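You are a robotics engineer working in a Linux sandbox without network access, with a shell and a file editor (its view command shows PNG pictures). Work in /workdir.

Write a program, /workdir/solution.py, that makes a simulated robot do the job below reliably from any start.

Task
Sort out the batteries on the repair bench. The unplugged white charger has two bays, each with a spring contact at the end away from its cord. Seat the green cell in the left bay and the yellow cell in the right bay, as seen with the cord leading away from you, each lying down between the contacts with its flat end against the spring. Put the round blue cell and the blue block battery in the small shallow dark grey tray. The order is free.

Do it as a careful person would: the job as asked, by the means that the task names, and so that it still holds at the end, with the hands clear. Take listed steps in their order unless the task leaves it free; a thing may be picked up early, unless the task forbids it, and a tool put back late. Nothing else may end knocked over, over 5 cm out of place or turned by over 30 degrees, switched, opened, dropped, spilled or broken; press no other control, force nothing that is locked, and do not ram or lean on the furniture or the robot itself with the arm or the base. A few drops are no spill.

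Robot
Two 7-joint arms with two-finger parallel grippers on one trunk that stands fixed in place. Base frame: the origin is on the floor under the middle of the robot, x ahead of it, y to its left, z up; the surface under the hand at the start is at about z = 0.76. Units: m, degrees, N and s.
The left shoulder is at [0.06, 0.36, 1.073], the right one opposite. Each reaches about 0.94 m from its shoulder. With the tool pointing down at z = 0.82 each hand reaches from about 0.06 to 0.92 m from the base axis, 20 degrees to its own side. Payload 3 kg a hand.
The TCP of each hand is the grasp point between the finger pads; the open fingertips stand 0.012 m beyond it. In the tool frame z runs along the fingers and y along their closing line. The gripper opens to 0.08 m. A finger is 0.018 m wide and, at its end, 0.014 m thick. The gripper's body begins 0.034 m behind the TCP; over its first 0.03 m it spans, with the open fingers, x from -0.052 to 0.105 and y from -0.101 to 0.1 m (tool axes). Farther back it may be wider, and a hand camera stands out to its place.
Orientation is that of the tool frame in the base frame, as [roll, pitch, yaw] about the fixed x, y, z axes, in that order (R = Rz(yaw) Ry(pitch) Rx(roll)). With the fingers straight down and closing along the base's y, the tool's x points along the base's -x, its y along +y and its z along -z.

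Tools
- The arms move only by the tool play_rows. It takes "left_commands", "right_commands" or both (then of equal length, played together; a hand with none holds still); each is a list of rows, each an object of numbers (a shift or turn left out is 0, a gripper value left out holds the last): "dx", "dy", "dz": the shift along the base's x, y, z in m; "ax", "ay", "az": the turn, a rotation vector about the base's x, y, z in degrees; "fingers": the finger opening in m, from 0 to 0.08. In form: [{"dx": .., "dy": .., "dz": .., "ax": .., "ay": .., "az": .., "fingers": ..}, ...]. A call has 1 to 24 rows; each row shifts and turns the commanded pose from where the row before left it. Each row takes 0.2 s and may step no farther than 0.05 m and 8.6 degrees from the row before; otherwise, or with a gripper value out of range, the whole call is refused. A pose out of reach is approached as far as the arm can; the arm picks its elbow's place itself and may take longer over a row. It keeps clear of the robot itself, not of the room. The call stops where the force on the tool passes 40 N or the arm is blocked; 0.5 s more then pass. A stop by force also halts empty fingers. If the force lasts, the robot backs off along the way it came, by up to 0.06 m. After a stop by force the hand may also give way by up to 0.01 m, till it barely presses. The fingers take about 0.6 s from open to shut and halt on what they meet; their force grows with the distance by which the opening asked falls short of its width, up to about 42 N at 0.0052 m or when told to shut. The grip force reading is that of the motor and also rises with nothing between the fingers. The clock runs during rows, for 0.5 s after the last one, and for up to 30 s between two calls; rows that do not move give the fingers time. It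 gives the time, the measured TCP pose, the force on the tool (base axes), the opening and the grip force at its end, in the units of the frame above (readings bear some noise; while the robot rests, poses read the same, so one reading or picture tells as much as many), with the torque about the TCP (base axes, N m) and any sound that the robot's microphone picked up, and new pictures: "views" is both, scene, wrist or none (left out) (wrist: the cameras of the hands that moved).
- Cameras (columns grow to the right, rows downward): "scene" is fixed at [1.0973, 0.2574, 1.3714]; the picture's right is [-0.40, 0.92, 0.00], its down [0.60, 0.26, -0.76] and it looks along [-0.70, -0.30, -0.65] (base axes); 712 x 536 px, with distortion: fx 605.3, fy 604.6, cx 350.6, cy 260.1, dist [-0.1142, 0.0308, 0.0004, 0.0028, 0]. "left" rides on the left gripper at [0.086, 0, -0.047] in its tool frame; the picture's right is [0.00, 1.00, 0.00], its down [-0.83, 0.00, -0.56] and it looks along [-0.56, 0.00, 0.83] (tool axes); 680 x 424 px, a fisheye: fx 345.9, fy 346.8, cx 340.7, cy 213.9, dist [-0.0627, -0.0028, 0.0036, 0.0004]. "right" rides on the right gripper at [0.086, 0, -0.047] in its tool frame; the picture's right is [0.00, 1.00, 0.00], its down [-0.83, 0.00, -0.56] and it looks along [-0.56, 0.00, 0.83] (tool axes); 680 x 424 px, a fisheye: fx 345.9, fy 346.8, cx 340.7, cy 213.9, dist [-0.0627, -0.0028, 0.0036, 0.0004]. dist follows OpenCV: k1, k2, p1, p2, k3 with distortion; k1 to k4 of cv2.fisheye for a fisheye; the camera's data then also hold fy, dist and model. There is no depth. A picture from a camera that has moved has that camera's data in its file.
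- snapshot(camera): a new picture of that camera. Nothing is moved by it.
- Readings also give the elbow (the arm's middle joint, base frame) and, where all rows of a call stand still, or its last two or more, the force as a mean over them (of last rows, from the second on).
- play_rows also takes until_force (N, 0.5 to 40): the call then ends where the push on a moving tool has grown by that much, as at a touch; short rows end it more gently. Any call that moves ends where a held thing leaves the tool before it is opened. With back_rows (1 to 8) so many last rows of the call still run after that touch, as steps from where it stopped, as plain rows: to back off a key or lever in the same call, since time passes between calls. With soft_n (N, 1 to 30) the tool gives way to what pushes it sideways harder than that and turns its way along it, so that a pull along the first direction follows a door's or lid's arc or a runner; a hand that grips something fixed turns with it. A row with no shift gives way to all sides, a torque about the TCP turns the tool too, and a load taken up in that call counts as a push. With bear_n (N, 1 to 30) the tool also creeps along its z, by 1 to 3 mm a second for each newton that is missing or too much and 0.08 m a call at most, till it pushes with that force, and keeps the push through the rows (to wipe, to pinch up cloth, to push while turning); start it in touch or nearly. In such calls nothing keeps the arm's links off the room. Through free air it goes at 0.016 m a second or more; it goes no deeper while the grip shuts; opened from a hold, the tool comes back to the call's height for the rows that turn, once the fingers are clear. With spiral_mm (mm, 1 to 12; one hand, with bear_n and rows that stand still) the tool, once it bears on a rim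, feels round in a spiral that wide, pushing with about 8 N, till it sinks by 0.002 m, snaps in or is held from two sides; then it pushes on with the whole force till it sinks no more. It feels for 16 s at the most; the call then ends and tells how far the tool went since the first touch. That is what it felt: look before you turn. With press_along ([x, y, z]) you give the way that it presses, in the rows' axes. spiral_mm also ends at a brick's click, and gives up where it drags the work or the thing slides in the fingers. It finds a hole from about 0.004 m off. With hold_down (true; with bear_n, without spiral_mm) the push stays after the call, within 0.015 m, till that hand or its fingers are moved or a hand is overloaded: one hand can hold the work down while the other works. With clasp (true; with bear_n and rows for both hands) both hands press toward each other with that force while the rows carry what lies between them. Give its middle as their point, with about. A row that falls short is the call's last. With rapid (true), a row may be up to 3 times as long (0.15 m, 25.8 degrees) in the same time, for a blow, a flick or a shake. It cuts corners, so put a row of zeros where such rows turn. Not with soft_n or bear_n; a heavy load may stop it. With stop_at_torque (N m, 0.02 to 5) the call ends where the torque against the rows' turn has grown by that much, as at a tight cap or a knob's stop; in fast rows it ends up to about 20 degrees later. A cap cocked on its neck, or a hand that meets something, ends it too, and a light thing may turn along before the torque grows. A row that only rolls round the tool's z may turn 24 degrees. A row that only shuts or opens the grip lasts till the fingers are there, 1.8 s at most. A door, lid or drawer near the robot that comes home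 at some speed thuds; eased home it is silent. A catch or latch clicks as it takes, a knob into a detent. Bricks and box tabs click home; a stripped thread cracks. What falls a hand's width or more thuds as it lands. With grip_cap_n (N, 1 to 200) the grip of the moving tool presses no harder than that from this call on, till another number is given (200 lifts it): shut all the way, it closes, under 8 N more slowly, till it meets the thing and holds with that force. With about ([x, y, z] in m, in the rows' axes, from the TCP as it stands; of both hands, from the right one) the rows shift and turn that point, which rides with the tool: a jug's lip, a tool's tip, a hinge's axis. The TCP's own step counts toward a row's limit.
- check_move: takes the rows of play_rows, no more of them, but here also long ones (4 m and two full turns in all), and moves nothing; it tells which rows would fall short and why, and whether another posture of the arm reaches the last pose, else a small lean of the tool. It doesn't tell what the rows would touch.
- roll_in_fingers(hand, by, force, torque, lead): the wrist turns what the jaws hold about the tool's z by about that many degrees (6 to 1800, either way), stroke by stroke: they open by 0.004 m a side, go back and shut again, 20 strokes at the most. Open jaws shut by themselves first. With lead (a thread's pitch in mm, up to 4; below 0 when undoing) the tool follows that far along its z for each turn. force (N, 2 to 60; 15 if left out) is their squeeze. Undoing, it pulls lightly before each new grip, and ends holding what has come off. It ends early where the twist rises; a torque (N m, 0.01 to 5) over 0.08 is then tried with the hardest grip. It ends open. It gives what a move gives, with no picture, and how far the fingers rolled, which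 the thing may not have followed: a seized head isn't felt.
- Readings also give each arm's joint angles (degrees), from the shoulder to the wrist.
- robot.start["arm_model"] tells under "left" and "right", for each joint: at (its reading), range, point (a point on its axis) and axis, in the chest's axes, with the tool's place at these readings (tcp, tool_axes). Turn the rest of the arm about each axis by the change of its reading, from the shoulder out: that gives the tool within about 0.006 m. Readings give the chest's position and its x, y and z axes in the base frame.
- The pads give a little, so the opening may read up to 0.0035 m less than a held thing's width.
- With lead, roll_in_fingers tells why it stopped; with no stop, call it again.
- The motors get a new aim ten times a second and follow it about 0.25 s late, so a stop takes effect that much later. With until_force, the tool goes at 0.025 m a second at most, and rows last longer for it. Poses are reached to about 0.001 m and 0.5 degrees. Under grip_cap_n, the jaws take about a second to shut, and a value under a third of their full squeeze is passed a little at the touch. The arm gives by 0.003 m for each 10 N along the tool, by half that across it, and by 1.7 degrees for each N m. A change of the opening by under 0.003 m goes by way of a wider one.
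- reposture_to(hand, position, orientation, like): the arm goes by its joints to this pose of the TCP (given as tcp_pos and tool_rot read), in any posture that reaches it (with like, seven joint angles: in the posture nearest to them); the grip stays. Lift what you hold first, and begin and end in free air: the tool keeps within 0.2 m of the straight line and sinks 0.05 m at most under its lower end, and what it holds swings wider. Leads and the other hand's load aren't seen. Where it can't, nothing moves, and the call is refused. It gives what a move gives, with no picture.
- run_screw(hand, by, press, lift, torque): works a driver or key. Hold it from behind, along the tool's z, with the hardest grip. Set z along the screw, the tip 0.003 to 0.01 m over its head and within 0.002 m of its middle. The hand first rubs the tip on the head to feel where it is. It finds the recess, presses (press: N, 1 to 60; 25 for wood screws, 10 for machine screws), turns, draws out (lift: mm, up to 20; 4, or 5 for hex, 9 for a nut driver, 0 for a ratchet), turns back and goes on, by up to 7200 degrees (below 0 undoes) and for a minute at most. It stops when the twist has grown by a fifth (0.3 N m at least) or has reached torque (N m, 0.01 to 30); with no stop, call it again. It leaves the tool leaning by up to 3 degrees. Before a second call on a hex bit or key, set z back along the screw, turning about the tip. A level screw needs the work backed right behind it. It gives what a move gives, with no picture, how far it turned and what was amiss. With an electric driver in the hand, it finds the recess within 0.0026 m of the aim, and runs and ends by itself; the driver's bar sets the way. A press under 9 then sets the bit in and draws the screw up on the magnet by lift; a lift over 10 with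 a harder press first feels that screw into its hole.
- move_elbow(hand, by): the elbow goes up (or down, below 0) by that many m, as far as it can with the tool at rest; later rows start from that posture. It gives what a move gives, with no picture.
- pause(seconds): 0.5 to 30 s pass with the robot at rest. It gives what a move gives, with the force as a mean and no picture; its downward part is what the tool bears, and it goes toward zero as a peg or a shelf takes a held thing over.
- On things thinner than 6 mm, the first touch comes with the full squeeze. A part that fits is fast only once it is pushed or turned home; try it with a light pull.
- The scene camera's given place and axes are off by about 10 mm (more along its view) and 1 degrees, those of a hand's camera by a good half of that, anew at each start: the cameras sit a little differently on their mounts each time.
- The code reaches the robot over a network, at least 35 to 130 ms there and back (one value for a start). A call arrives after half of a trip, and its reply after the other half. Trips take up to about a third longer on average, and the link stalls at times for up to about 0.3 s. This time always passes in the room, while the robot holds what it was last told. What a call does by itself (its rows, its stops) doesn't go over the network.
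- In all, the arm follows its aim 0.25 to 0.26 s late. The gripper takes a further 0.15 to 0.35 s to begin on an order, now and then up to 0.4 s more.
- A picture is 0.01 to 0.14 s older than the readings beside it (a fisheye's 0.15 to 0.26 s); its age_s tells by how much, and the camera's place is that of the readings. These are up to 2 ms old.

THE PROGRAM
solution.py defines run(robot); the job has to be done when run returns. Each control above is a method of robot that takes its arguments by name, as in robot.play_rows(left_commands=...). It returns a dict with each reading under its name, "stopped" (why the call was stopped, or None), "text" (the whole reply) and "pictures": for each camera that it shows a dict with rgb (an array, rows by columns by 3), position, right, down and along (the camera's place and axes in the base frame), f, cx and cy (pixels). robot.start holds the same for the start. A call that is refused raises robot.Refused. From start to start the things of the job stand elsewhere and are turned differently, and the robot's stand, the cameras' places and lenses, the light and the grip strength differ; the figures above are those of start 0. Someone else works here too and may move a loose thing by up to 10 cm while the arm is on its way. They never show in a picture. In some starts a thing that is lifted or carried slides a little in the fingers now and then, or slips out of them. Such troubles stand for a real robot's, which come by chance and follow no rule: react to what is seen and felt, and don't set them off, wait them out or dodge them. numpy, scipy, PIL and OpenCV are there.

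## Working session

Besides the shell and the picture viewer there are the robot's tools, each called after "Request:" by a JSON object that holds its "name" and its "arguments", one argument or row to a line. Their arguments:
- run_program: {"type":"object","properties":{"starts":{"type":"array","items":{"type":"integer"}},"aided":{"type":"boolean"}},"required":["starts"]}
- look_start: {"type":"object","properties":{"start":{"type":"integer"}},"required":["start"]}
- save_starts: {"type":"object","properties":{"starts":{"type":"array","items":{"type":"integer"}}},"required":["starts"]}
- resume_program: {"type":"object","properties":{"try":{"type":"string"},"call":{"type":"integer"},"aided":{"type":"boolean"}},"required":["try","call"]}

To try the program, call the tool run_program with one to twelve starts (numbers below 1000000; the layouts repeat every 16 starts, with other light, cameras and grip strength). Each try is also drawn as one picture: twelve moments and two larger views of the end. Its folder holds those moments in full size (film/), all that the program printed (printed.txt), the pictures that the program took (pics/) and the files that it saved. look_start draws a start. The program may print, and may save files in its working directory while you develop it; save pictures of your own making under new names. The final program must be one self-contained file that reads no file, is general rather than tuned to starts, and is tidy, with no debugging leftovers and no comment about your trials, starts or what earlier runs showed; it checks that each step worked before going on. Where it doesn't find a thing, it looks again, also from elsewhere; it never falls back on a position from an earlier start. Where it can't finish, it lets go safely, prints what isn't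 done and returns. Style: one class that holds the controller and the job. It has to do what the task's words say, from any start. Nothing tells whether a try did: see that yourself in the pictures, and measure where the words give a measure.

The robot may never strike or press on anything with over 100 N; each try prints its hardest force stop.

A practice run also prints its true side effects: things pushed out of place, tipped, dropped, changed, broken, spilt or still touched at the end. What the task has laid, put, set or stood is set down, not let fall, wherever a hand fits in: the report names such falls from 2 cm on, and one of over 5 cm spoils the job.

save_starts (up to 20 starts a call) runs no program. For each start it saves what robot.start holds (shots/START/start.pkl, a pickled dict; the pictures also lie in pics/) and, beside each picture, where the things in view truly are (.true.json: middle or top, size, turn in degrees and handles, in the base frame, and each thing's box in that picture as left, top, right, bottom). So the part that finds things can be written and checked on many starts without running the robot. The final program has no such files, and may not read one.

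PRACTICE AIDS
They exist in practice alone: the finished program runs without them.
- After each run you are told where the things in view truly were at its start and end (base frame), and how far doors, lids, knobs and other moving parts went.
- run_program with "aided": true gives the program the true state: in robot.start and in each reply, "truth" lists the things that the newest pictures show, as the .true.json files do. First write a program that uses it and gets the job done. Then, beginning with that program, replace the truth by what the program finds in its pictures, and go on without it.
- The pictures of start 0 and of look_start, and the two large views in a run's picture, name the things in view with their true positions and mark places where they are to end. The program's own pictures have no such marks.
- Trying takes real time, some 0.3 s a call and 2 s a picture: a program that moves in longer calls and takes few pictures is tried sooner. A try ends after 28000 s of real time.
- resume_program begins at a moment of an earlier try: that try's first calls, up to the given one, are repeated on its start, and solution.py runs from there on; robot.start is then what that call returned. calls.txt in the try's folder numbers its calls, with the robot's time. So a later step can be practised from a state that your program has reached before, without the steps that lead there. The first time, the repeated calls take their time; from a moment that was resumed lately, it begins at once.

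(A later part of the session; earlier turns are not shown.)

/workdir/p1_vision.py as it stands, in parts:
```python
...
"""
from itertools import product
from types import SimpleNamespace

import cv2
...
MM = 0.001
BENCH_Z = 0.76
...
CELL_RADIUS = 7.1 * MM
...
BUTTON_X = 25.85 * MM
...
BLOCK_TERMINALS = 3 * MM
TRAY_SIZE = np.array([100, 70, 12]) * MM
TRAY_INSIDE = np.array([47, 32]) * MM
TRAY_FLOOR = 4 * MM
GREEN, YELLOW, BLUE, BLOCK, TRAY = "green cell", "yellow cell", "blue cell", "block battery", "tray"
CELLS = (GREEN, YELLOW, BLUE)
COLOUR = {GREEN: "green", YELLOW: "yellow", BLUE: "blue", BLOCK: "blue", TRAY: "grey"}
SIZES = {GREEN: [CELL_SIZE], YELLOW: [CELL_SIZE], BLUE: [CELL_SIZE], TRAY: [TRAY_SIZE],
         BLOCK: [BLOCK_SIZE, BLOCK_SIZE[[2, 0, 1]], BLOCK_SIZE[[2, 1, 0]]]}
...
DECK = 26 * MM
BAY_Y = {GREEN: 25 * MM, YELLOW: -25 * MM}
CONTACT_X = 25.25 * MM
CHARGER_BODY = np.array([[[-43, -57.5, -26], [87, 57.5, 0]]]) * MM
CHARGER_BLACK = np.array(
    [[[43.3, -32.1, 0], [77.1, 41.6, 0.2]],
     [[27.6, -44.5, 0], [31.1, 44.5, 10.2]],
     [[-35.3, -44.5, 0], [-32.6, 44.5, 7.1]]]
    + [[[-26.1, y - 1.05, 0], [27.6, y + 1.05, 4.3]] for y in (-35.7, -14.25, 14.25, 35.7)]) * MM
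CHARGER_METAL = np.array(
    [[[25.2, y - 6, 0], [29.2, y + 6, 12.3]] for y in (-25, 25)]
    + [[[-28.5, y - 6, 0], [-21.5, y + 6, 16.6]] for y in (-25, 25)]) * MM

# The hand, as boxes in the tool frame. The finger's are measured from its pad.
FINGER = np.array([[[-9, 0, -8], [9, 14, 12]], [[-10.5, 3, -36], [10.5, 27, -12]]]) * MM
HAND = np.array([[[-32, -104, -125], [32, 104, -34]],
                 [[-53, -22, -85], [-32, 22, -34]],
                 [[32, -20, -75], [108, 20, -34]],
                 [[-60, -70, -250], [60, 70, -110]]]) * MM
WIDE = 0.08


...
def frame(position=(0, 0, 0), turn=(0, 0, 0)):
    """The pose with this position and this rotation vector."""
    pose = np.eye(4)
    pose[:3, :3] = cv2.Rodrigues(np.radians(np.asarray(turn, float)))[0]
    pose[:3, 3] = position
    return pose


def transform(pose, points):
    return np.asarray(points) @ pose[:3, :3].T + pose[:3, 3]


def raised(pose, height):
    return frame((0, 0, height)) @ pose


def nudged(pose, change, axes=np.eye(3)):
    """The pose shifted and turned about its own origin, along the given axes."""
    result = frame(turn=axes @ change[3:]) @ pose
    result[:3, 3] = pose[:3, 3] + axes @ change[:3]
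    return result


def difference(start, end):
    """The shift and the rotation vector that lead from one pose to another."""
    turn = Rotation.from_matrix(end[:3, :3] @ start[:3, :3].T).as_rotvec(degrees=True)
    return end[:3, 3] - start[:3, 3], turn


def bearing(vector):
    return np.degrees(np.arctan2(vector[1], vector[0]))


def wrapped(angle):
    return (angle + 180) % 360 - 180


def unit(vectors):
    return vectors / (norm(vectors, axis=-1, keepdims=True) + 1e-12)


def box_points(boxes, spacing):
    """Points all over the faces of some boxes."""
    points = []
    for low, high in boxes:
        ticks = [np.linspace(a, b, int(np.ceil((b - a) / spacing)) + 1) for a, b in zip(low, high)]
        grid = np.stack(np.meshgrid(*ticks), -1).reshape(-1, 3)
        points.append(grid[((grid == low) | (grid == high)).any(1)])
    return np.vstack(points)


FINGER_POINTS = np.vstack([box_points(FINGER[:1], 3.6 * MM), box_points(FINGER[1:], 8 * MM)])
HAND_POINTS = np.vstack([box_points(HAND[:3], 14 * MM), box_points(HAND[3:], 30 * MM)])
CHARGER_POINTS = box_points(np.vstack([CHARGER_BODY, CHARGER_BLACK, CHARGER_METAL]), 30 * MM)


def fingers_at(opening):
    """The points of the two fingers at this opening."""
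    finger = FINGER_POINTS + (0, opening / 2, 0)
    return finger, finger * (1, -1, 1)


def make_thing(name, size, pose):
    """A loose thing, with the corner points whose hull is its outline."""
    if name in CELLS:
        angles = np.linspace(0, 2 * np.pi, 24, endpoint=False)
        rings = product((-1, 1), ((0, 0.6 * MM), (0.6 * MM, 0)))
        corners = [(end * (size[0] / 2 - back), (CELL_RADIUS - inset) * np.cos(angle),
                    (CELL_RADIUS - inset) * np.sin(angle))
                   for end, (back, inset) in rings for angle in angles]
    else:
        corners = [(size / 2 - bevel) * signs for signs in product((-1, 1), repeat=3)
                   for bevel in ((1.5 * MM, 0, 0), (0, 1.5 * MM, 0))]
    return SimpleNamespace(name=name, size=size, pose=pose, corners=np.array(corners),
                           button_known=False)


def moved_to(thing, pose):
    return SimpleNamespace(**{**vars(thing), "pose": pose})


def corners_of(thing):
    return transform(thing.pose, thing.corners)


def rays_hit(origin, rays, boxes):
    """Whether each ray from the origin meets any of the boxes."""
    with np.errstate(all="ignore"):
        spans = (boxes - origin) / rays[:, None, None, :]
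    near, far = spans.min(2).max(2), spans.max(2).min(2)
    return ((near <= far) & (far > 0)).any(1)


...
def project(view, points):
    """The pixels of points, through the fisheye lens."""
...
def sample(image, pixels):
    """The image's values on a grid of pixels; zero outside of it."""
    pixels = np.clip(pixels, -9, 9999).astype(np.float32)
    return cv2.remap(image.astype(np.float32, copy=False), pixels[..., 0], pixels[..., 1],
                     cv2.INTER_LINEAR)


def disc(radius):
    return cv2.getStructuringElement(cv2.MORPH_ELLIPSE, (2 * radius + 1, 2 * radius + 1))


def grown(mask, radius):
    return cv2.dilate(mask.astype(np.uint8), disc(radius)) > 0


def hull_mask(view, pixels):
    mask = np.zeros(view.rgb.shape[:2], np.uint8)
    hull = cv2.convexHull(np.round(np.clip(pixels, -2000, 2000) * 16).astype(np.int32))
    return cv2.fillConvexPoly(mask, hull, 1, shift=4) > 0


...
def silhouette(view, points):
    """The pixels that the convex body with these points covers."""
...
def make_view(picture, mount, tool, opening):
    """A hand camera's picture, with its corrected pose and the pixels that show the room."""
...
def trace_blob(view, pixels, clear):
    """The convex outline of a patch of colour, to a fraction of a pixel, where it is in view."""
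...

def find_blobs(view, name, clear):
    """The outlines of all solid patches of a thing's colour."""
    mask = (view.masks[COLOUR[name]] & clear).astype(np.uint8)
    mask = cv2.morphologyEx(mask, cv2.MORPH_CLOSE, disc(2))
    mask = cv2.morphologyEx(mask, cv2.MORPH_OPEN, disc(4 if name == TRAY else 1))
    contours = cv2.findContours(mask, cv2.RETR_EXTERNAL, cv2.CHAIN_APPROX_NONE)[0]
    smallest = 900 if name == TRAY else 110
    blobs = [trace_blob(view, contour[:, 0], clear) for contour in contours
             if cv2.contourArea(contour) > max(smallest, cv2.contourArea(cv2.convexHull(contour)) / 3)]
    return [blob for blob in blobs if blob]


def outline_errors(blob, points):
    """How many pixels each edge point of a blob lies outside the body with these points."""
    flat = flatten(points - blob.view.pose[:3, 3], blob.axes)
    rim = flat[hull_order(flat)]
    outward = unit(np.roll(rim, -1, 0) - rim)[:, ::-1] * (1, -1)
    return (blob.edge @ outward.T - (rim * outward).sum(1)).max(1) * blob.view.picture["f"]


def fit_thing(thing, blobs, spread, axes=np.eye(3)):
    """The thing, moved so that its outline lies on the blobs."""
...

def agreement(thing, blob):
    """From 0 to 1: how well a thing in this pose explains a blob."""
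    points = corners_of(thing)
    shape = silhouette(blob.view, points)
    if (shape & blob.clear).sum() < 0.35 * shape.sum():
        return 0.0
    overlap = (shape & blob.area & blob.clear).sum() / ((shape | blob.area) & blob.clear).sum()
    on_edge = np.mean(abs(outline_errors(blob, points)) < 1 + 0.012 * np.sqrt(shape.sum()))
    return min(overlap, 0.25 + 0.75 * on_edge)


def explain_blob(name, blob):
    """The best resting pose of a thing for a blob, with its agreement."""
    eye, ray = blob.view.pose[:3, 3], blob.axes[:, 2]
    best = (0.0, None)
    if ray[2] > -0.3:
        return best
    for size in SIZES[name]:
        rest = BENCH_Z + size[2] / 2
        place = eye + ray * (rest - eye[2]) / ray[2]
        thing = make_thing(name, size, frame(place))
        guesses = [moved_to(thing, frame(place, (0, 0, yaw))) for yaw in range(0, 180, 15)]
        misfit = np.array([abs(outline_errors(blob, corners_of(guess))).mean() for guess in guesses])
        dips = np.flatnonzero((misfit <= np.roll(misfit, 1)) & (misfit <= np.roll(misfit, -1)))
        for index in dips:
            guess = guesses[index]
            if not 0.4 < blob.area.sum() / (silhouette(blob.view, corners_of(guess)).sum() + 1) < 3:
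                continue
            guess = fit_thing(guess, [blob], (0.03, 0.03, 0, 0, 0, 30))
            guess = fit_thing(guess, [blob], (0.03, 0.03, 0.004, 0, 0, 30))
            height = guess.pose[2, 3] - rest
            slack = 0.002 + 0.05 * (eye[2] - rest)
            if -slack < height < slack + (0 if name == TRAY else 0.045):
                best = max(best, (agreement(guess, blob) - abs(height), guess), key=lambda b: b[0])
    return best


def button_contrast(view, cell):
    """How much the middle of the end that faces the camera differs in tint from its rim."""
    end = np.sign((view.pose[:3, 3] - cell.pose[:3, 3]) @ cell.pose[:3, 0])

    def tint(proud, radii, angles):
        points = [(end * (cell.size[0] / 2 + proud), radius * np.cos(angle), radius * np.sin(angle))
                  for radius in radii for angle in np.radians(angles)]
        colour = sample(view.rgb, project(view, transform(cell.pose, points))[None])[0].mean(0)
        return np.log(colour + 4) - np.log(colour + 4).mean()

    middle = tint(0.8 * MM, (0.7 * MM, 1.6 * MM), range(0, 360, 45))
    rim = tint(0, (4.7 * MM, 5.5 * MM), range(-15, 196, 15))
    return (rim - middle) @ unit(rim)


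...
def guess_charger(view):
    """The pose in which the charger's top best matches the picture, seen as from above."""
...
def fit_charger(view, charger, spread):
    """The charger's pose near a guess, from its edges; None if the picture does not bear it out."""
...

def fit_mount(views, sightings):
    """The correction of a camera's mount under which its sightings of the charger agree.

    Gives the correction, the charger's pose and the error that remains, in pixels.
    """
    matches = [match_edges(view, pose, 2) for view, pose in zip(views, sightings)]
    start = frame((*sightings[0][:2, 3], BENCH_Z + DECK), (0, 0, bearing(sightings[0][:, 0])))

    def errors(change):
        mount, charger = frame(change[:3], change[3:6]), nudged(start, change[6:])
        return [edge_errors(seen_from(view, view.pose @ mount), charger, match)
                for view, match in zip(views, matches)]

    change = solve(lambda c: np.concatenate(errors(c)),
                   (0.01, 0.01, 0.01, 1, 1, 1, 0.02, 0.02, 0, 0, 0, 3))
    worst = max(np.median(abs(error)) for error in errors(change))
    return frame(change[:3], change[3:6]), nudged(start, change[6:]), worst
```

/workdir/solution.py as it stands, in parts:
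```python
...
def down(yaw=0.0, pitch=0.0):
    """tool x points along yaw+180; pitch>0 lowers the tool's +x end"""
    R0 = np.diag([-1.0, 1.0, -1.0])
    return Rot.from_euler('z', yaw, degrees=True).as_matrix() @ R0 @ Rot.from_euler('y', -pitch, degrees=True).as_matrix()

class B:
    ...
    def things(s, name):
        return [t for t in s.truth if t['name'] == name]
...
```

View /workdir/v/a.png

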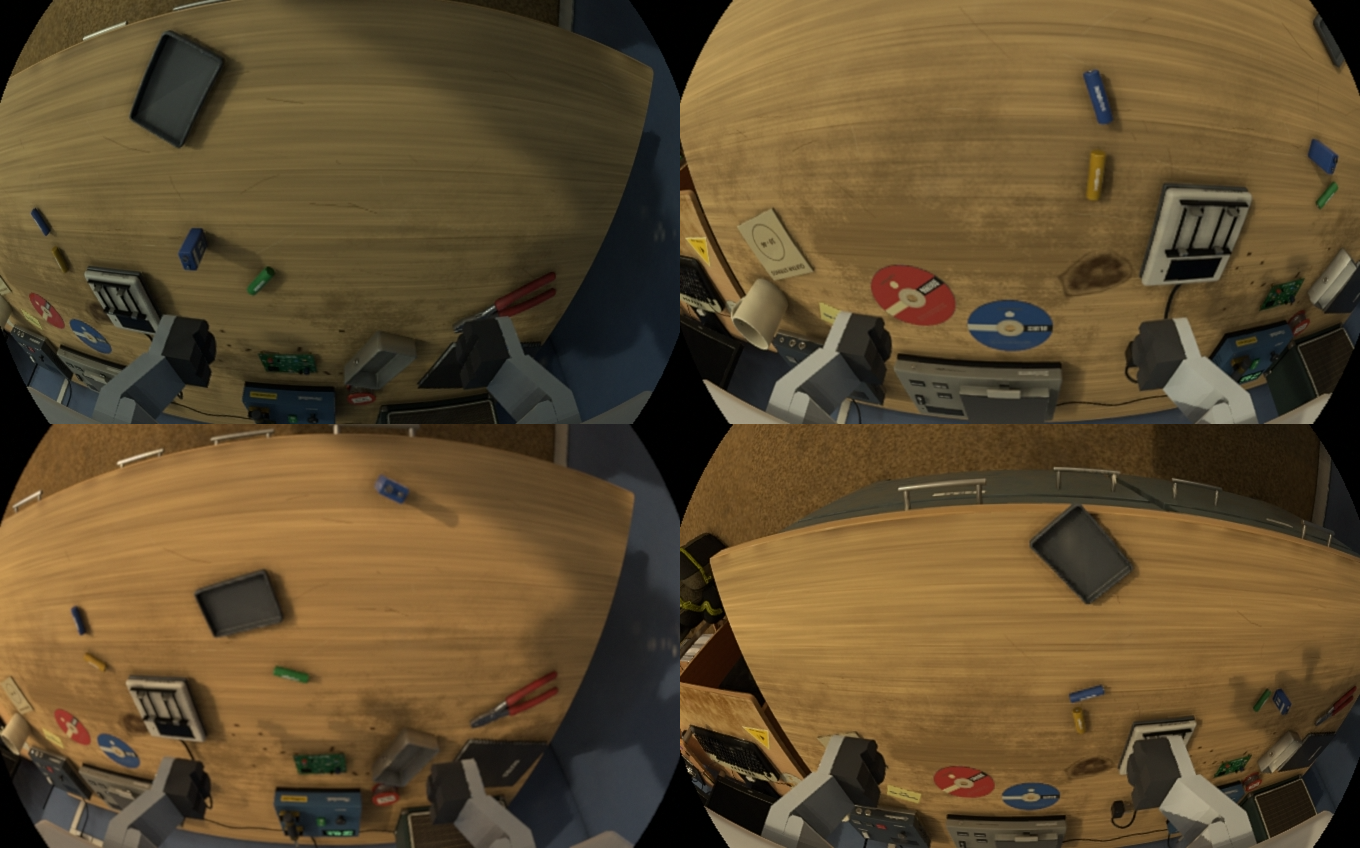

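```bash
cd /workdir && df -h . | tail -1 && python - <<'E'
import re
s=open('p1_vision.py').read()

s=s.replace('''HAND = np.array([[[-32, -104, -125], [32, 104, -34]],
                 [[-53, -22, -85], [-32, 22, -34]],
                 [[32, -20, -75], [108, 20, -34]],
                 [[-60, -70, -250], [60, 70, -110]]]) * MM
WIDE = 0.08
''','''HAND = np.array([[[-32, -104, -125], [32, 104, -31]],
                 [[-53, -22, -85], [-32, 22, -31]],
                 [[32, -20, -75], [108, 20, -31]],
                 [[-60, -70, -250], [60, 70, -110]]]) * MM
WIDE = 0.08
DOWN = np.diag([-1.0, 1.0, -1.0, 1.0])

# The arms.
SIDE = {"left": 1, "right": -1}
SHOULDER = {hand: np.array([0.06, 0.36 * side, 1.073]) for hand, side in SIDE.items()}
ARM_LENGTH = 0.695
WRIST_BEHIND, WRIST_ASIDE = 0.207, 0.088
WRIST_RANGE = 150
WORKING_RADIUS = 0.9
TRAVEL_Z = BENCH_Z + 0.06
''')
s=s.replace('''TRAY_INSIDE = np.array([47, 32]) * MM
TRAY_FLOOR = 4 * MM
''','''TRAY_INSIDE = np.array([47, 32]) * MM
TRAY_FLOOR_Z = -2 * MM
TRAY_BOXES = np.array([[[-50, -35, -6], [50, 35, -2]],
                       [[-50, -35, -6], [-47, 35, 6]], [[47, -35, -6], [50, 35, 6]],
                       [[-50, -35, -6], [50, -32, 6]], [[-50, 32, -6], [50, 35, 6]]]) * MM
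''')
s=s.replace('''# The hand, as boxes''','''CHARGER_BOXES = np.vstack([CHARGER_BODY, CHARGER_BLACK, CHARGER_METAL])

# The hand, as boxes''').replace('''* MM

CHARGER_BOXES''','''* MM
CHARGER_BOXES''')
s=s.replace('''CHARGER_POINTS = box_points(np.vstack([CHARGER_BODY, CHARGER_BLACK, CHARGER_METAL]), 30 * MM)
''','')
s=s.replace('''    return SimpleNamespace(name=name, size=size, pose=pose, corners=np.array(corners),
                           button_known=False)
''','''    return SimpleNamespace(name=name, size=size, pose=pose, corners=np.array(corners), trust=0.0)
''')
s=s.replace('''def rays_hit(origin, rays, boxes):
    """Whether each ray from the origin meets any of the boxes."""''','''def solid_of(thing):
    """A thing as an obstacle: a level pose and boxes in it."""
    if thing.name == TRAY:
        return thing.pose, TRAY_BOXES
    level = levelled(thing.pose)
    corners = transform(inv(level), corners_of(thing))
    spare = np.eye(3)[np.argmax(thing.size)] * (BLOCK_TERMINALS if thing.name == BLOCK else MM)
    return level, np.array([[corners.min(0) - spare, corners.max(0) + spare]])


def rays_hit(origin, rays, boxes, length=np.inf):
    """Whether each ray from the origin meets any of the boxes within so many times its length."""''')
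s=s.replace("return ((near <= far) & (far > 0)).any(1)","return ((near <= far) & (far > 0) & (near < length)).any(1)")
s=s.replace('''def box_points(boxes, spacing):''','''def turn_between(start, end):
    """The shortest rotation vector from one direction to another."""
    axis = np.cross(start, end)
    return unit(axis) * np.degrees(np.arctan2(norm(axis), np.dot(start, end)))


def levelled(pose, height=None):
    """The pose without its tilt, and at this height if one is given."""
    x, y, z = pose[:3, 3]
    return frame((x, y, z if height is None else height), (0, 0, bearing(pose[:, 0])))


def tilt_of(pose):
    return norm(turn_between((0, 0, 1), pose[:3, 2]))


def span(hand, place):
    """How far a place is from a shoulder, as seen from above."""
    return norm(place[:2] - SHOULDER[hand][:2])


def box_points(boxes, spacing):''')

a=s.index('def explain_blob'); b=s.index('def button_contrast')
s=s[:a]+'''def explain_blob(name, blob):
    """The level poses of a thing that fit a blob, each with its agreement."""
    eye, ray = blob.view.pose[:3, 3], blob.axes[:, 2]
    for size in SIZES[name]:
        rest = BENCH_Z + size[2] / 2
        place = eye + ray * (rest - eye[2]) / min(ray[2], -0.01)
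        if ray[2] > -0.35 or min(span(hand, place) for hand in SIDE) > WORKING_RADIUS:
            continue
        thing = make_thing(name, size, frame(place))
        guesses = [moved_to(thing, frame(place, (0, 0, yaw))) for yaw in range(0, 180, 15)]
        misfit = np.array([abs(outline_errors(blob, corners_of(guess))).mean() for guess in guesses])
        for index in np.flatnonzero((misfit <= np.roll(misfit, 1)) & (misfit <= np.roll(misfit, -1))):
            guess = guesses[index]
            if not 0.35 < blob.area.sum() / (silhouette(blob.view, corners_of(guess)).sum() + 1) < 3:
                continue
            resting = fit_thing(guess, [blob], ON_A_PLANE)
            free = fit_thing(resting, [blob], (0.03, 0.03, 0.004, 0, 0, 30))
            height = free.pose[2, 3] - rest
            if abs(height) < 0.003 + 0.08 * (eye[2] - rest):
                yield agreement(free, blob) - abs(height), resting
            elif 0 < height < 0.06 and name != TRAY:
                yield agreement(free, blob) - abs(height), free


def sightings(view):
    """The things that a picture seems to show, the most trusted first."""
    found = []
    for colour in ("green", "yellow", "blue", "grey"):
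        for blob in find_blobs(view, colour, view.clear):
            fits = [fit for name in SIZES if COLOUR[name] == colour for fit in explain_blob(name, blob)]
            score, thing = max(fits, key=first, default=(0, None))
            if score > 0.6:
                thing.trust = score - norm(thing.pose[:3, 3] - view.pose[:3, 3])
                found.append(thing)
    return sorted(found, key=lambda thing: -thing.trust)


def unhidden(view, thing, solids):
    """The pixels in which neither the hand nor any of the solids is in front of a thing."""
    hidden = np.zeros_like(view.clear)
    for pose, boxes in solids.values():
        eye = transform(inv(pose), view.pose[:3, 3])
        rays = transform(inv(pose), corners_of(thing) + (0, 0, 3 * MM)) - eye
        for box in boxes[:, None]:
            if rays_hit(eye, rays, box, 1).any():
                hidden |= silhouette(view, transform(pose, box_points(box, 1)))
    return view.clear & ~hidden


def is_missing(view, thing, solids):
    """Whether a picture shows a thing's place without the thing."""
    if (thing.pose[:3, 3] - view.pose[:3, 3]) @ view.pose[:3, 2] < 0.05:
        return False
    shape = silhouette(view, corners_of(thing))
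    seen = shape & unhidden(view, thing, solids)
    return (seen.sum() > max(300, 0.6 * shape.sum())
            and grown(view.masks[COLOUR[thing.name]], 3)[seen].mean() < 0.2)


def blob_of(view, thing, solids):
    """The blob that best overlaps a thing where it is believed to be."""
    shape = silhouette(view, corners_of(thing))
    clear = unhidden(view, thing, solids)
    blobs = find_blobs(view, COLOUR[thing.name], clear, shape)
    for name, (pose, boxes) in solids.items():
        if COLOUR.get(name) == COLOUR[thing.name]:
            twin = grown(silhouette(view, transform(pose, box_points(boxes, 1))), 3)
            blobs += find_blobs(view, COLOUR[name], clear & ~twin, shape)
    return max(blobs, key=lambda blob: overlap(shape, blob), default=None)


def track(thing, views, solids, spread, axes=np.eye(3)):
    """Fits a thing to some pictures, starting from where it is believed to be.

    Gives the worst agreement and the thing.
    """
    for _ in range(2):
        blobs = [blob_of(view, thing, solids) for view in views]
        if not all(blobs):
            return 0.0, thing
        thing = fit_thing(thing, blobs, spread, axes)
    return min(agreement(thing, blob) for blob in blobs), thing


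def triangulate(guesses, views, solids):
    """The thing in the pose that all the pictures bear out, or None."""
    is_cell = guesses[0].name in CELLS
    spread = (0.02, 0.02, 0.02, 0 if is_cell else 10, 10, 20)
    score, thing = max((track(guess, views, solids, spread, guess.pose[:3, :3])
                        for guess in guesses), key=first)
    rest = BENCH_Z + thing.size[2] / 2
    if score < CONVINCING or thing.pose[2, 3] < rest - 4 * MM:
        return None
    if thing.pose[2, 3] < rest + 2.5 * MM and tilt_of(thing.pose) < 8:
        thing = track(moved_to(thing, levelled(thing.pose, rest)), views, solids, ON_A_PLANE)[1]
    elif is_cell:
        pitch = -np.degrees(np.arcsin(thing.pose[2, 0]))
        thing.pose = levelled(thing.pose) @ frame(turn=(0, pitch, 0))
    thing.trust = 1.0
    return thing


def facing_end(view, cell):
    """1 if the camera is on the side of the cell's button, else -1."""
    return np.sign((view.pose[:3, 3] - cell.pose[:3, 3]) @ cell.pose[:3, 0])


'''+s[b:]
s=s.replace("    end = np.sign((view.pose[:3, 3] - cell.pose[:3, 3]) @ cell.pose[:3, 0])\n\n    def tint","    end = facing_end(view, cell)\n\n    def tint")
a=s.index('def find_blobs'); b=s.index('def outline_errors')
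s=s[:a]+'''def find_blobs(view, colour, clear, near=None):
    """The outlines of the solid patches of a colour: all, or those that touch the mask near."""
    mask = (view.masks[colour] & clear).astype(np.uint8)
    mask = cv2.morphologyEx(mask, cv2.MORPH_CLOSE, disc(2))
    mask = cv2.morphologyEx(mask, cv2.MORPH_OPEN, disc(4 if colour == "grey" else 1))
    smallest = 900 if colour == "grey" else 110
    blobs = []
    for contour in cv2.findContours(mask, cv2.RETR_EXTERNAL, cv2.CHAIN_APPROX_NONE)[0]:
        if cv2.contourArea(contour) > max(smallest, cv2.contourArea(cv2.convexHull(contour)) / 3):
            if near is None or (near & hull_mask(view, contour)).any():
                blobs.append(trace_blob(view, contour[:, 0], clear))
    return [blob for blob in blobs if blob]


'''+s[b:]
a=s.index('def agreement'); b=s.index('def explain_blob')
s=s[:a]+'''def overlap(shape, blob):
    """The share of their joint area that a shape and a blob have in common, where in view."""
    if (shape & blob.clear).sum() <= 0.3 * shape.sum():
        return 0.0
    return (shape & blob.area & blob.clear).sum() / ((shape | blob.area) & blob.clear).sum()


def agreement(thing, blob):
    """From 0 to 1: how well a thing in this pose explains a blob."""
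    points = corners_of(thing)
    shape = silhouette(blob.view, points)
    on_edge = np.mean(abs(outline_errors(blob, points)) < 1 + 0.012 * np.sqrt(shape.sum()))
    return min(overlap(shape, blob), 0.25 + 0.75 * on_edge)


'''+s[b:]
s=s.replace("from itertools import product\n","from itertools import product\nfrom operator import itemgetter\n")
s=s.replace("TRAVEL_Z = BENCH_Z + 0.06\n","""TRAVEL_Z = BENCH_Z + 0.06

# Fitting: how far a thing may shift and turn, and the agreement that settles where it is.
ON_A_PLANE = (0.03, 0.03, 0, 0, 0, 30)
IN_THE_FINGERS = (0.006, 0.0005, 0.006, 0, 10, 0.5)
CONVINCING = 0.72
WELL_TRUSTED = 0.62
BUTTON_CONTRAST = 0.25

first = itemgetter(0)
""")
s=s.replace("key=lambda b: b[0]","key=first")
s=s.replace("start = frame((*sightings[0][:2, 3], BENCH_Z + DECK), (0, 0, bearing(sightings[0][:, 0])))","start = levelled(poses[0], BENCH_Z + DECK)")
s=s.replace("def fit_mount(views, sightings):","def fit_mount(views, poses):").replace("zip(views, sightings)]","zip(views, poses)]")
open('p1_vision.py','w').write(s)
E
cat > p2_job.py <<'E'


# ---------------------------------------------------------------- planning

def pointing(position, yaw=0, lean=(0, 0, 0)):
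    """A tool pose with the fingers down. At yaw 0 the camera is on the robot's side."""
    return frame(position, lean) @ frame(turn=(0, 0, yaw)) @ DOWN


def middle_yaw(hand, place):
    """The yaw at which the last joint is in the middle of its range."""
    return bearing(place - SHOULDER[hand]) - 45 * SIDE[hand]


def yaw_and_lean(hand, tool):
    lean = turn_between((0, 0, -1), tool[:3, 2])
    middle = middle_yaw(hand, tool[:3, 3])
    return middle + wrapped(bearing(-(frame(turn=-lean) @ tool)[:, 0]) - middle), lean


def in_reach(hand, tool):
    along = tool[:3, 2]
    flange = tool[:3, 3] - WRIST_BEHIND * along - SHOULDER[hand]
    wrist = flange - WRIST_ASIDE * unit(flange - (flange @ along) * along)
    return (norm(wrist) < ARM_LENGTH
            and abs(yaw_and_lean(hand, tool)[0] - middle_yaw(hand, tool[:3, 3])) < WRIST_RANGE)


def viewpoint(hand, place, yaw, distance):
    """A tool pose that points at a place, leaning as far as the arm's reach demands."""
    middle = middle_yaw(hand, place)
    yaw = middle + np.clip(wrapped(yaw - middle), 5 - WRIST_RANGE, WRIST_RANGE - 5)
    axis = unit(np.cross((0, 0, -1), place - SHOULDER[hand]))
    poses = [pointing(place, yaw, axis * lean) @ frame((0, 0, -distance)) for lean in range(0, 40, 3)]
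    return next((pose for pose in poses if in_reach(hand, pose)), poses[-1])


def hand_points(opening):
    return np.vstack([HAND_POINTS, *fingers_at(opening)])


def rise_needed(points, solids, margin):
    """How far points must rise to be above the bench and all solids within a sideways margin."""
    rise = BENCH_Z - points[:, 2].min()
    points = points[points[:, 2] < TRAVEL_Z + 0.03]
    for pose, boxes in solids.values():
        local = transform(inv(pose), points)[:, None]
        over = ((local[..., :2] > boxes[:, 0, :2] - margin)
                & (local[..., :2] < boxes[:, 1, :2] + margin)).all(2)
        rise = (boxes[:, 1, 2] - local[..., 2])[over].max(initial=rise)
    return rise


def grasps(hand, thing, solids):
    """The ways to take a thing without touching anything else, the plainest first."""
    is_cell = thing.name in CELLS
    yaws, rolls = ((0, 180), (0, -6, 6)) if is_cell else ((0, 90, 180, 270), (0,))
    tips_z = max(thing.size[2] / 2 - 24 * MM, 1.1 * MM - thing.size[2] / 2)
    found = []
    for yaw, roll, pitch, shift in product(yaws, rolls, PITCHES, (0, -0.14, 0.14, -0.28, 0.28)):
        length, width = thing.size[:2] if yaw % 180 == 0 else thing.size[1::-1]
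        angle = np.radians(abs(pitch))
        back = FINGER[0, 1, 2] + FINGER[0, 1, 0] * np.tan(angle) - GRIP_DEPTH / np.cos(angle)
        tool = (thing.pose @ frame((0, 0, tips_z + GRIP_DEPTH), (0, 0, yaw))
                @ frame((shift * length, 0, 0), (roll, 0, 0)) @ frame(turn=(0, pitch, 0))
                @ DOWN @ frame((0, 0, -back)))
        if not in_reach(hand, tool):
            continue
        for tightness, (gap, margin) in enumerate(np.array([[20, 5], [11, 3], [6, 1]]) * MM):
            swept = np.vstack([hand_points(width + gap), *fingers_at(width)])
            rise = max(0, rise_needed(transform(tool, swept), solids, margin) + MM)
            if rise < (4.2 if is_cell else 8) * MM:
                cost = (tilt_of(tool @ DOWN) / 20 + abs(roll) / 3 + 8 * abs(shift) + tightness ** 2
                        + rise / (2 * MM) + 30 * width)
                found.append(SimpleNamespace(cost=cost, tool=raised(tool, rise), width=width,
                                             opening=width + gap))
                break
    return sorted(found, key=lambda grasp: grasp.cost)


def squeezed(grip):
    """A thing's pose in the tool frame once the pads have centred it and squared it up."""
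    axis = grip[:3, np.argmax(abs(grip[1, :3]))]
    return nudged(grip, np.r_[0, -grip[1, 3], 0, turn_between(axis, (0, np.sign(axis[1]), 0))])


def in_bay(charger, name, short, height, tilt):
    """A cell's pose with its button so far short of the contact, so high and so far tipped down."""
    return (charger @ frame((CONTACT_X - short, BAY_Y[name], height), (0, tilt, 0))
            @ frame((-BUTTON_X, 0, 0)))


def bay_routes(cell, charger):
    """The poses through which a cell passes from above its bay to between the contacts."""
    poses = [in_bay(charger, cell.name, 3.2 * MM, ENTRY_Z + above, ENTRY_TILT) for above in (0.03, 0)]
    poses += [in_bay(charger, cell.name, -0.75 * MM, ENTRY_Z, tilt)
              for tilt in np.linspace(ENTRY_TILT, 0, 5)]
    return [SimpleNamespace(goal=CHARGER, poses=poses, margin=MM, give=2 * MM)]


def resting_routes(goal, thing, places, solids):
    """The routes down to the free ones among places, each given as cost, pose and margin."""
    own = box_points(solid_of(moved_to(thing, np.eye(4)))[1], 5 * MM)
    own[:, 2] = np.maximum(own[:, 2], -thing.size[2] / 2)
    routes = []
    for cost, pose, margin in places:
        if rise_needed(transform(pose, own), solids, margin) < MM:
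            shift, turn = difference(thing.pose, pose)
            routes.append(SimpleNamespace(
                goal=goal, poses=[raised(pose, 0.04), pose], margin=min(margin, 5 * MM), give=2 * MM,
                cost=cost + 3 * norm(shift) + norm(turn) / 600))
    return sorted(routes, key=lambda route: route.cost)


def tray_routes(thing, tray, solids):
    """Routes into the tray. Lying across it, off its middle, a thing leaves room for the other."""
    height = TRAY_FLOOR_Z + thing.size[2] / 2
    places = [(abs(x) / 20 + (yaw % 180 == 0) - margin, tray @ frame((x * MM, 0, height), (0, 0, yaw)),
               margin * MM)
              for x, yaw, margin in product((-33, -27, -15, 15, 27, 33), range(0, 360, 90), (5, 2))]
    return resting_routes(TRAY, thing, places, solids)


def bench_routes(thing, charger, solids, view):
    """Routes to bare wood that both hands reach, at best with a cell's button towards the cord."""
    places = []
    for x, y in product(np.arange(0.54, 0.7, 0.04), np.arange(-0.28, 0.3, 0.04)):
        patch = box_points([[(x - 0.04, y - 0.04, BENCH_Z), (x + 0.04, y + 0.04, BENCH_Z)]], 0.005)
        if sample(view.clear & ~view.masks["wood"], project(view, patch)[None]).mean() < 0.1:
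            places += [(10 * abs(y) + 3 * x + abs(yaw) / 20,
                        frame((x, y, BENCH_Z + thing.size[2] / 2), (0, 0, bearing(charger[:, 0]) + yaw)),
                        0.05) for yaw in range(-135, 181, 45)]
    return resting_routes(BENCH, thing, places, solids)


def rows_through(poses, step, turn):
    """The rows that lead from the first pose through the others, in steps no larger than given."""
    rows = []
    for start, end in zip(poses, poses[1:]):
        shift, rotation = difference(start, end)
        count = int(max(norm(shift) / step, norm(rotation) / turn)) + 1
        values = (np.r_[shift, rotation] / count).tolist()
        rows += [dict(zip(("dx", "dy", "dz", "ax", "ay", "az"), values))] * count
    return rows


# ---------------------------------------------------------------- the controller and the job

class BatterySorter:
    """Works with one hand at a time. A step that goes wrong raises RuntimeError and is redone."""

    def __init__(self, robot):
        self.robot = robot
        self.setbacks = (RuntimeError, robot.Refused)
        self.readings = robot.start
        self.hand = "right"
        self.mounts = dict.fromkeys(SIDE)
        self.view = None
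        self.charger = None
        self.things = {}
        self.held = None
        self.pressed_home = set()

    # -------- moving

    @property
    def tool(self):
        pose = frame(self.readings[f"{self.hand}_tcp_pos"])
        angles = self.readings[f"{self.hand}_tool_rot"]
        pose[:3, :3] = Rotation.from_euler("xyz", angles, degrees=True).as_matrix()
        return pose

    @property
    def opening(self):
        return self.readings[f"{self.hand}_grip_width"]

    @property
    def carried(self):
        """The held thing with its pose in the base frame rather than the tool's."""
        return moved_to(self.held, self.tool @ self.held.pose)

    def play(self, rows, **options):
        """Plays rows and gives the reason why they were cut short, or None."""
        for start in range(0, len(rows), ROWS_PER_CALL):
            commands = {f"{self.hand}_commands": rows[start:start + ROWS_PER_CALL]}
            self.readings = self.robot.play_rows(**commands, **options)
            if self.held and self.opening < CELL_RADIUS:
                self.held = None
                raise RuntimeError("it slipped out of the fingers")
            if self.readings["stopped"]:
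                return self.readings["stopped"]
        return None

    def set_fingers(self, opening):
        self.play([{"fingers": float(np.clip(opening, 0, WIDE))}])

    def move(self, *poses, exactly=False):
        """Goes through poses in free air."""
        step, turn = (0.018, 6) if self.held else (0.04, 8)
        for _ in range(3):
            stopped = self.play(rows_through([self.tool, *poses], step, turn))
            if stopped:
                raise RuntimeError(f"the arm was stopped: {stopped}")
            poses = poses[-1:]
            shift, rotation = map(norm, difference(self.tool, poses[0]))
            if not exactly or shift > 0.01 or (shift < 0.6 * MM and rotation < 0.6):
                break
        if exactly and (shift > 2 * MM or rotation > 2):
            raise RuntimeError("the hand does not reach its pose")

    def feel(self, *poses, force, step=4 * MM, turn=2):
        """Goes slowly through poses, and tells whether a touch ended that."""
        return bool(self.play(rows_through([self.tool, *poses], step, turn), until_force=force))

    def descend(self, pose):
        if self.feel(pose, force=6) and self.tool[2, 3] > pose[2, 3] + 2 * MM:
            raise RuntimeError("something is in the hand's way")

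    def aloft(self, tool):
        """The tool pose, raised until the hand and its load pass over all that is on the bench."""
        points = hand_points(WIDE)
        if self.held:
            points = np.vstack([hand_points(self.opening), corners_of(self.held)])
        return raised(tool, max(0, TRAVEL_Z - transform(tool, points)[:, 2].min()))

    def path(self, start, end):
        """Poses that lead up and then across to above the end, turning as the wrist allows."""
        ends = [np.hstack([pose[:3, 3], *yaw_and_lean(self.hand, pose)]) for pose in (start, end)]
        return [self.aloft(pointing(at[:3], at[3], at[4:])) for at in np.linspace(*ends, 6)]

    def travel(self, pose):
        self.move(*self.path(self.tool, pose))

    def arm_can_follow(self, poses):
        rows = rows_through([self.tool, *poses], np.inf, np.inf)
        return "fall short" not in self.robot.check_move(**{f"{self.hand}_commands": rows})["text"]

    def park(self):
        self.travel(pointing(PARKING * (1, SIDE[self.hand], 1)))

    def use(self, hand):
        if hand != self.hand:
            self.park()
            self.hand = hand

    # -------- looking

    def solids(self, but):
        """All known obstacles but the named thing."""
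        solids = {name: solid_of(thing) for name, thing in self.things.items() if name != but}
        if self.charger is not None:
            solids[CHARGER] = (self.charger, CHARGER_BOXES)
        return solids

    def take_view(self):
        self.play([{}])
        picture = self.robot.snapshot(camera=self.hand)["pictures"][self.hand]
        return make_view(picture, self.mounts[self.hand], self.tool, self.opening)

    def aim_at(self, place, yaw, distance):
        self.travel(viewpoint(self.hand, place, yaw, distance))
        if self.opening < WIDE - 0.005:
            self.set_fingers(WIDE)

    def look(self):
        """Takes a picture and brings what is known of the load and the bench up to date."""
        view = self.view = self.take_view()
        if self.held:
            self.measure_grip(view)
            view.clear = view.clear & ~grown(silhouette(view, corners_of(self.carried)), 6)
        view.confirmed = {BENCH}
        if (self.charger is not None and self.mounts[self.hand] is not None
                and norm(self.charger[:3, 3] - view.pose[:3, 3]) < 0.22):
            charger = fit_charger(view, self.charger, (0.005, 0.005, 0, 0, 0, 3))
            if charger is not None:
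                self.charger = charger
                view.confirmed.add(CHARGER)
        for name, thing in list(self.things.items()):
            if self.mounts[self.hand] is not None and is_missing(view, thing, self.solids(name)):
                del self.things[name]
        view.things = sightings(view)
        for name in SIZES.keys() - {self.held and self.held.name}:
            seen = next((thing for thing in view.things if thing.name == name), None)
            known = self.things.get(name)
            if seen and (not known or seen.trust > min(known.trust, WELL_TRUSTED)):
                self.remember(seen)
                view.confirmed.add(name)
        return view

    def remember(self, thing):
        """Notes where a thing is, and forgets any look-alike that was taken to be there."""
        self.things = {name: other for name, other in self.things.items()
                       if COLOUR[name] != COLOUR[thing.name]
                       or norm(other.pose[:2, 3] - thing.pose[:2, 3]) > 0.014}
        self.things[thing.name] = thing

    def measure_grip(self, view):
        """Finds how the held thing lies in the fingers, and which way round."""
        score, thing = track(self.carried, [view], self.solids(self.held.name), IN_THE_FINGERS,
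                             self.tool[:3, :3])
        if score < 0.6:
            raise RuntimeError("it does not lie squarely in the fingers")
        if thing.name in BAY_Y:
            if facing_end(view, thing) * (button_contrast(view, thing) - BUTTON_CONTRAST) < 0:
                thing.pose = thing.pose @ frame(turn=(0, 0, 180))
        self.held = moved_to(thing, inv(self.tool) @ thing.pose)

    def survey(self):
        """Yields pictures of the bench from one place after another."""
        for stations in SURVEY_STATIONS:
            for hand in sorted(SIDE, key=lambda hand: hand != self.hand):
                for x, y, yaw, distance in stations:
                    self.use(hand)
                    self.aim_at(np.array([x, y * SIDE[hand], BENCH_Z]), -yaw * SIDE[hand], distance)
                    yield self.look()

    def find_charger(self):
        for view in self.survey():
            pose = fit_charger(view, guess_charger(view), UNCALIBRATED)
            if pose is not None:
                self.charger = levelled(pose, BENCH_Z + DECK)
                return
        raise RuntimeError("the charger is not to be seen")

    def calibrate(self):
        """Finds how the camera sits on the hand from several pictures of the charger."""
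        views, poses = [], []
        for x, y, yaw, distance in CALIBRATION_STATIONS:
            side = SIDE[self.hand]
            self.aim_at(transform(self.charger, (x, y * side, 0)), -yaw * side, distance)
            view = self.take_view()
            pose = fit_charger(view, guess_charger(view), UNCALIBRATED)
            if pose is not None:
                views.append(view)
                poses.append(pose)
        self.charger = None
        if len(views) < len(CALIBRATION_STATIONS) - 1:
            raise RuntimeError("the charger is not where it was")
        mount, charger, error = fit_mount(views, poses)
        if error > 0.6:
            raise RuntimeError("the pictures of the charger disagree")
        self.mounts[self.hand], self.charger = mount, charger

    def inspect(self, guess):
        """Looks closely at a thing from both ends. Gives it, or None if it is not there."""
        name, place = guess.name, guess.pose[:3, 3]
        goal = self.charger if name in BAY_Y else self.things.get(TRAY, guess).pose
        self.use(min(SIDE, key=lambda hand: (max(span(hand, place) + 0.03, span(hand, goal[:3, 3]),
                                                 EASY_SPAN), hand != self.hand)))
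        if self.mounts[self.hand] is None:
            self.calibrate()
        poses = [viewpoint(self.hand, place, bearing(end * guess.pose[:, 0]), 0) for end in (1, -1)]
        yaws = [yaw_and_lean(self.hand, pose)[0] for pose in poses]
        views = []
        for yaw in sorted(yaws, key=lambda yaw: -abs(yaw)):
            self.aim_at(place, yaw, 0.11 if name == TRAY else 0.075)
            views.append(self.look())
        guesses = [guess] + [thing for view in views for thing in view.things if thing.name == name]
        thing = triangulate(guesses, views, self.solids(name))
        if thing is None:
            return None
        if name in BAY_Y:
            if sum(facing_end(view, thing) * (button_contrast(view, thing) - BUTTON_CONTRAST)
                   for view in views) < 0:
                thing.pose = thing.pose @ frame(turn=(0, 0, 180))
        self.remember(thing)
        return thing

    def guesses(self, name):
        """Yields where a thing may be: as last seen, and then as a search of the bench shows."""
        for _ in range(2):
            if name in self.things:
                yield self.things[name]
        self.things.pop(name, None)
        for view in self.survey():
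            yield from (thing for thing in view.things if thing.name == name)

    def locate(self, name):
        for guess in self.guesses(name):
            thing = self.inspect(guess)
            if thing:
                return thing
        raise RuntimeError(f"the {name} is not to be seen")

    # -------- choosing a grasp and a route

    def route_options(self, thing, to_goal):
        """Yields the routes to a thing's goal, and then those to a stopover on the bench."""
        solids = self.solids(thing.name)
        if to_goal and thing.name in BAY_Y:
            yield bay_routes(thing, self.charger)
        elif to_goal and TRAY in self.things:
            yield tray_routes(thing, self.things[TRAY].pose, solids)
        yield bench_routes(thing, np.eye(4) if self.charger is None else self.charger, solids, self.view)

    def tool_poses(self, route, grip, opening, solids):
        """The tool's poses along a route; None if they are out of reach or leave the hand no room."""
        poses = [pose @ inv(grip) for pose in route.poses]
        points = hand_points(opening + RELEASE_GAP)
        if (all(in_reach(self.hand, pose) for pose in poses)
                and all(rise_needed(transform(pose, points), solids, route.margin) < route.give
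                        for pose in poses[1:])):
            return poses
        return None

    def choose_grasp(self, thing):
        """The plainest grasp with which the thing can also be put where it is to go."""
        solids = self.solids(thing.name)
        options = grasps(self.hand, thing, solids)
        options.sort(key=lambda grasp: grasp.cost + norm(difference(self.tool, grasp.tool)[1]) / 900)

        def plans(routes):
            for grasp in options:
                grip = squeezed(inv(grasp.tool) @ thing.pose)
                ways = (self.tool_poses(route, grip, grasp.width, solids) for route in routes)
                for poses in islice(filter(None, ways), 2):
                    yield grasp, poses

        for routes in self.route_options(thing, to_goal=True):
            for grasp, poses in islice(plans(routes), REACH_CHECKS):
                if self.arm_can_follow([*self.path(self.tool, grasp.tool), grasp.tool,
                                        *self.path(grasp.tool, poses[0]), *poses[1:]]):
                    return grasp
        raise RuntimeError("the hand cannot get at it")

    def choose_route(self, to_goal):
        """The best route for the held thing as it lies in the fingers, and the tool's poses on it."""
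        solids = self.solids(self.held.name)
        for routes in self.route_options(self.carried, to_goal):
            ways = ((route, self.tool_poses(route, self.held.pose, self.opening, solids))
                    for route in routes)
            for route, poses in islice((way for way in ways if way[1]), REACH_CHECKS):
                if self.arm_can_follow([*self.path(self.tool, poses[0]), *poses[1:]]):
                    return route, poses
        raise RuntimeError("there is no place to put it")

    # -------- handling

    def pick_up(self, thing):
        grasp = self.choose_grasp(thing)
        self.travel(raised(grasp.tool, 0.03))
        self.set_fingers(grasp.opening)
        self.descend(raised(grasp.tool, 0.03))
        view = self.look()
        score, now = track(thing, [view], self.solids(thing.name), ON_A_PLANE)
        shift, turn = difference(thing.pose, now.pose)
        if score < 0.6 or norm(shift) > 4 * MM or norm(turn) > 6:
            raise RuntimeError("it is no longer where it was")
        tool = now.pose @ inv(thing.pose) @ grasp.tool
        self.move(raised(tool, 0.028), exactly=True)
        self.descend(tool)
        self.set_fingers(0)
        if abs(self.opening - grasp.width) > 4.5 * MM:
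            self.set_fingers(grasp.opening)
            raise RuntimeError("the fingers did not get hold of it")
        self.held = moved_to(now, squeezed(inv(self.tool) @ now.pose))
        self.things.pop(thing.name, None)
        self.pressed_home.discard(thing.name)
        self.move(raised(self.tool, 0.035))
        self.look()

    def deliver(self, to_goal):
        """Carries the held thing to its goal or else to a stopover, and puts it there."""
        route, poses = self.choose_route(to_goal)
        for _ in range(4):
            self.travel(poses[0])
            self.descend(poses[0])
            if route.goal not in self.look().confirmed:
                self.forget(route.goal)
                raise RuntimeError(f"the {route.goal} is no longer where it was")
            route, poses = self.choose_route(to_goal)
            shift, turn = difference(self.tool, poses[0])
            if norm(shift) < 0.01 and norm(turn) < 10:
                self.move(poses[0], exactly=True)
                return self.insert(poses) if route.goal == CHARGER else self.set_down(poses[-1])
        raise RuntimeError("its place keeps changing")

    def forget(self, name):
        self.things.pop(name, None)
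        if name == CHARGER:
            self.charger = None

    def release(self):
        self.remember(self.carried)
        self.held = None
        self.set_fingers(self.opening + RELEASE_GAP)
        self.move(raised(self.tool, 0.01), raised(self.tool, 0.035))

    def set_down(self, tool):
        if self.feel(raised(tool, 4 * MM), force=4) and self.tool[2, 3] > tool[2, 3] + 5 * MM:
            raise RuntimeError("it met something on the way down")
        if not self.feel(raised(tool, -6 * MM), force=3, step=MM):
            raise RuntimeError("nothing is under it")
        self.release()

    def insert(self, poses):
        """Sets the button against the contact, swings the flat end down the spring, and lets go."""
        name = self.held.name
        self.descend(poses[1])
        self.move(poses[1], exactly=True)
        self.feel(*poses[2:], force=10, step=MM, turn=1.5)
        self.look()
        offset = inv(in_bay(self.charger, name, 0, CELL_RADIUS, 0)) @ self.carried.pose
        if (abs(offset[:3, 3]) > np.array([2.5, 3, 7]) * MM).any() or offset[0, 0] < 0.99:
            raise RuntimeError("it did not go between the contacts")
        self.release()
        self.press_home(name)

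    def press_home(self, name):
        """Presses a cell down with the shut fingertips, and checks by touch that it is down."""
        self.set_fingers(0)
        tool = self.tool
        top = in_bay(self.charger, name, 0, 2 * CELL_RADIUS, 0)[:3, 3]
        tips = transform(tool, FINGER_POINTS[FINGER_POINTS[:, 1] == 0])
        lowest = tips[:, 2].min()
        touch = np.r_[tips[tips[:, 2] < lowest + MM].mean(0)[:2], lowest]
        home = frame(top - touch) @ tool
        self.move(raised(home, 0.012), exactly=True)
        touched = self.feel(raised(home, -8 * MM), force=12, step=1.5 * MM)
        if not touched or abs(self.tool[2, 3] - home[2, 3]) > 2 * MM:
            raise RuntimeError("it did not go down into its bay")
        self.pressed_home.add(name)

    def let_go_safely(self):
        """Frees the hand after a setback, setting down whatever it holds."""
        try:
            if self.held:
                self.move(self.aloft(self.tool))
                poses = self.choose_route(to_goal=False)[1]
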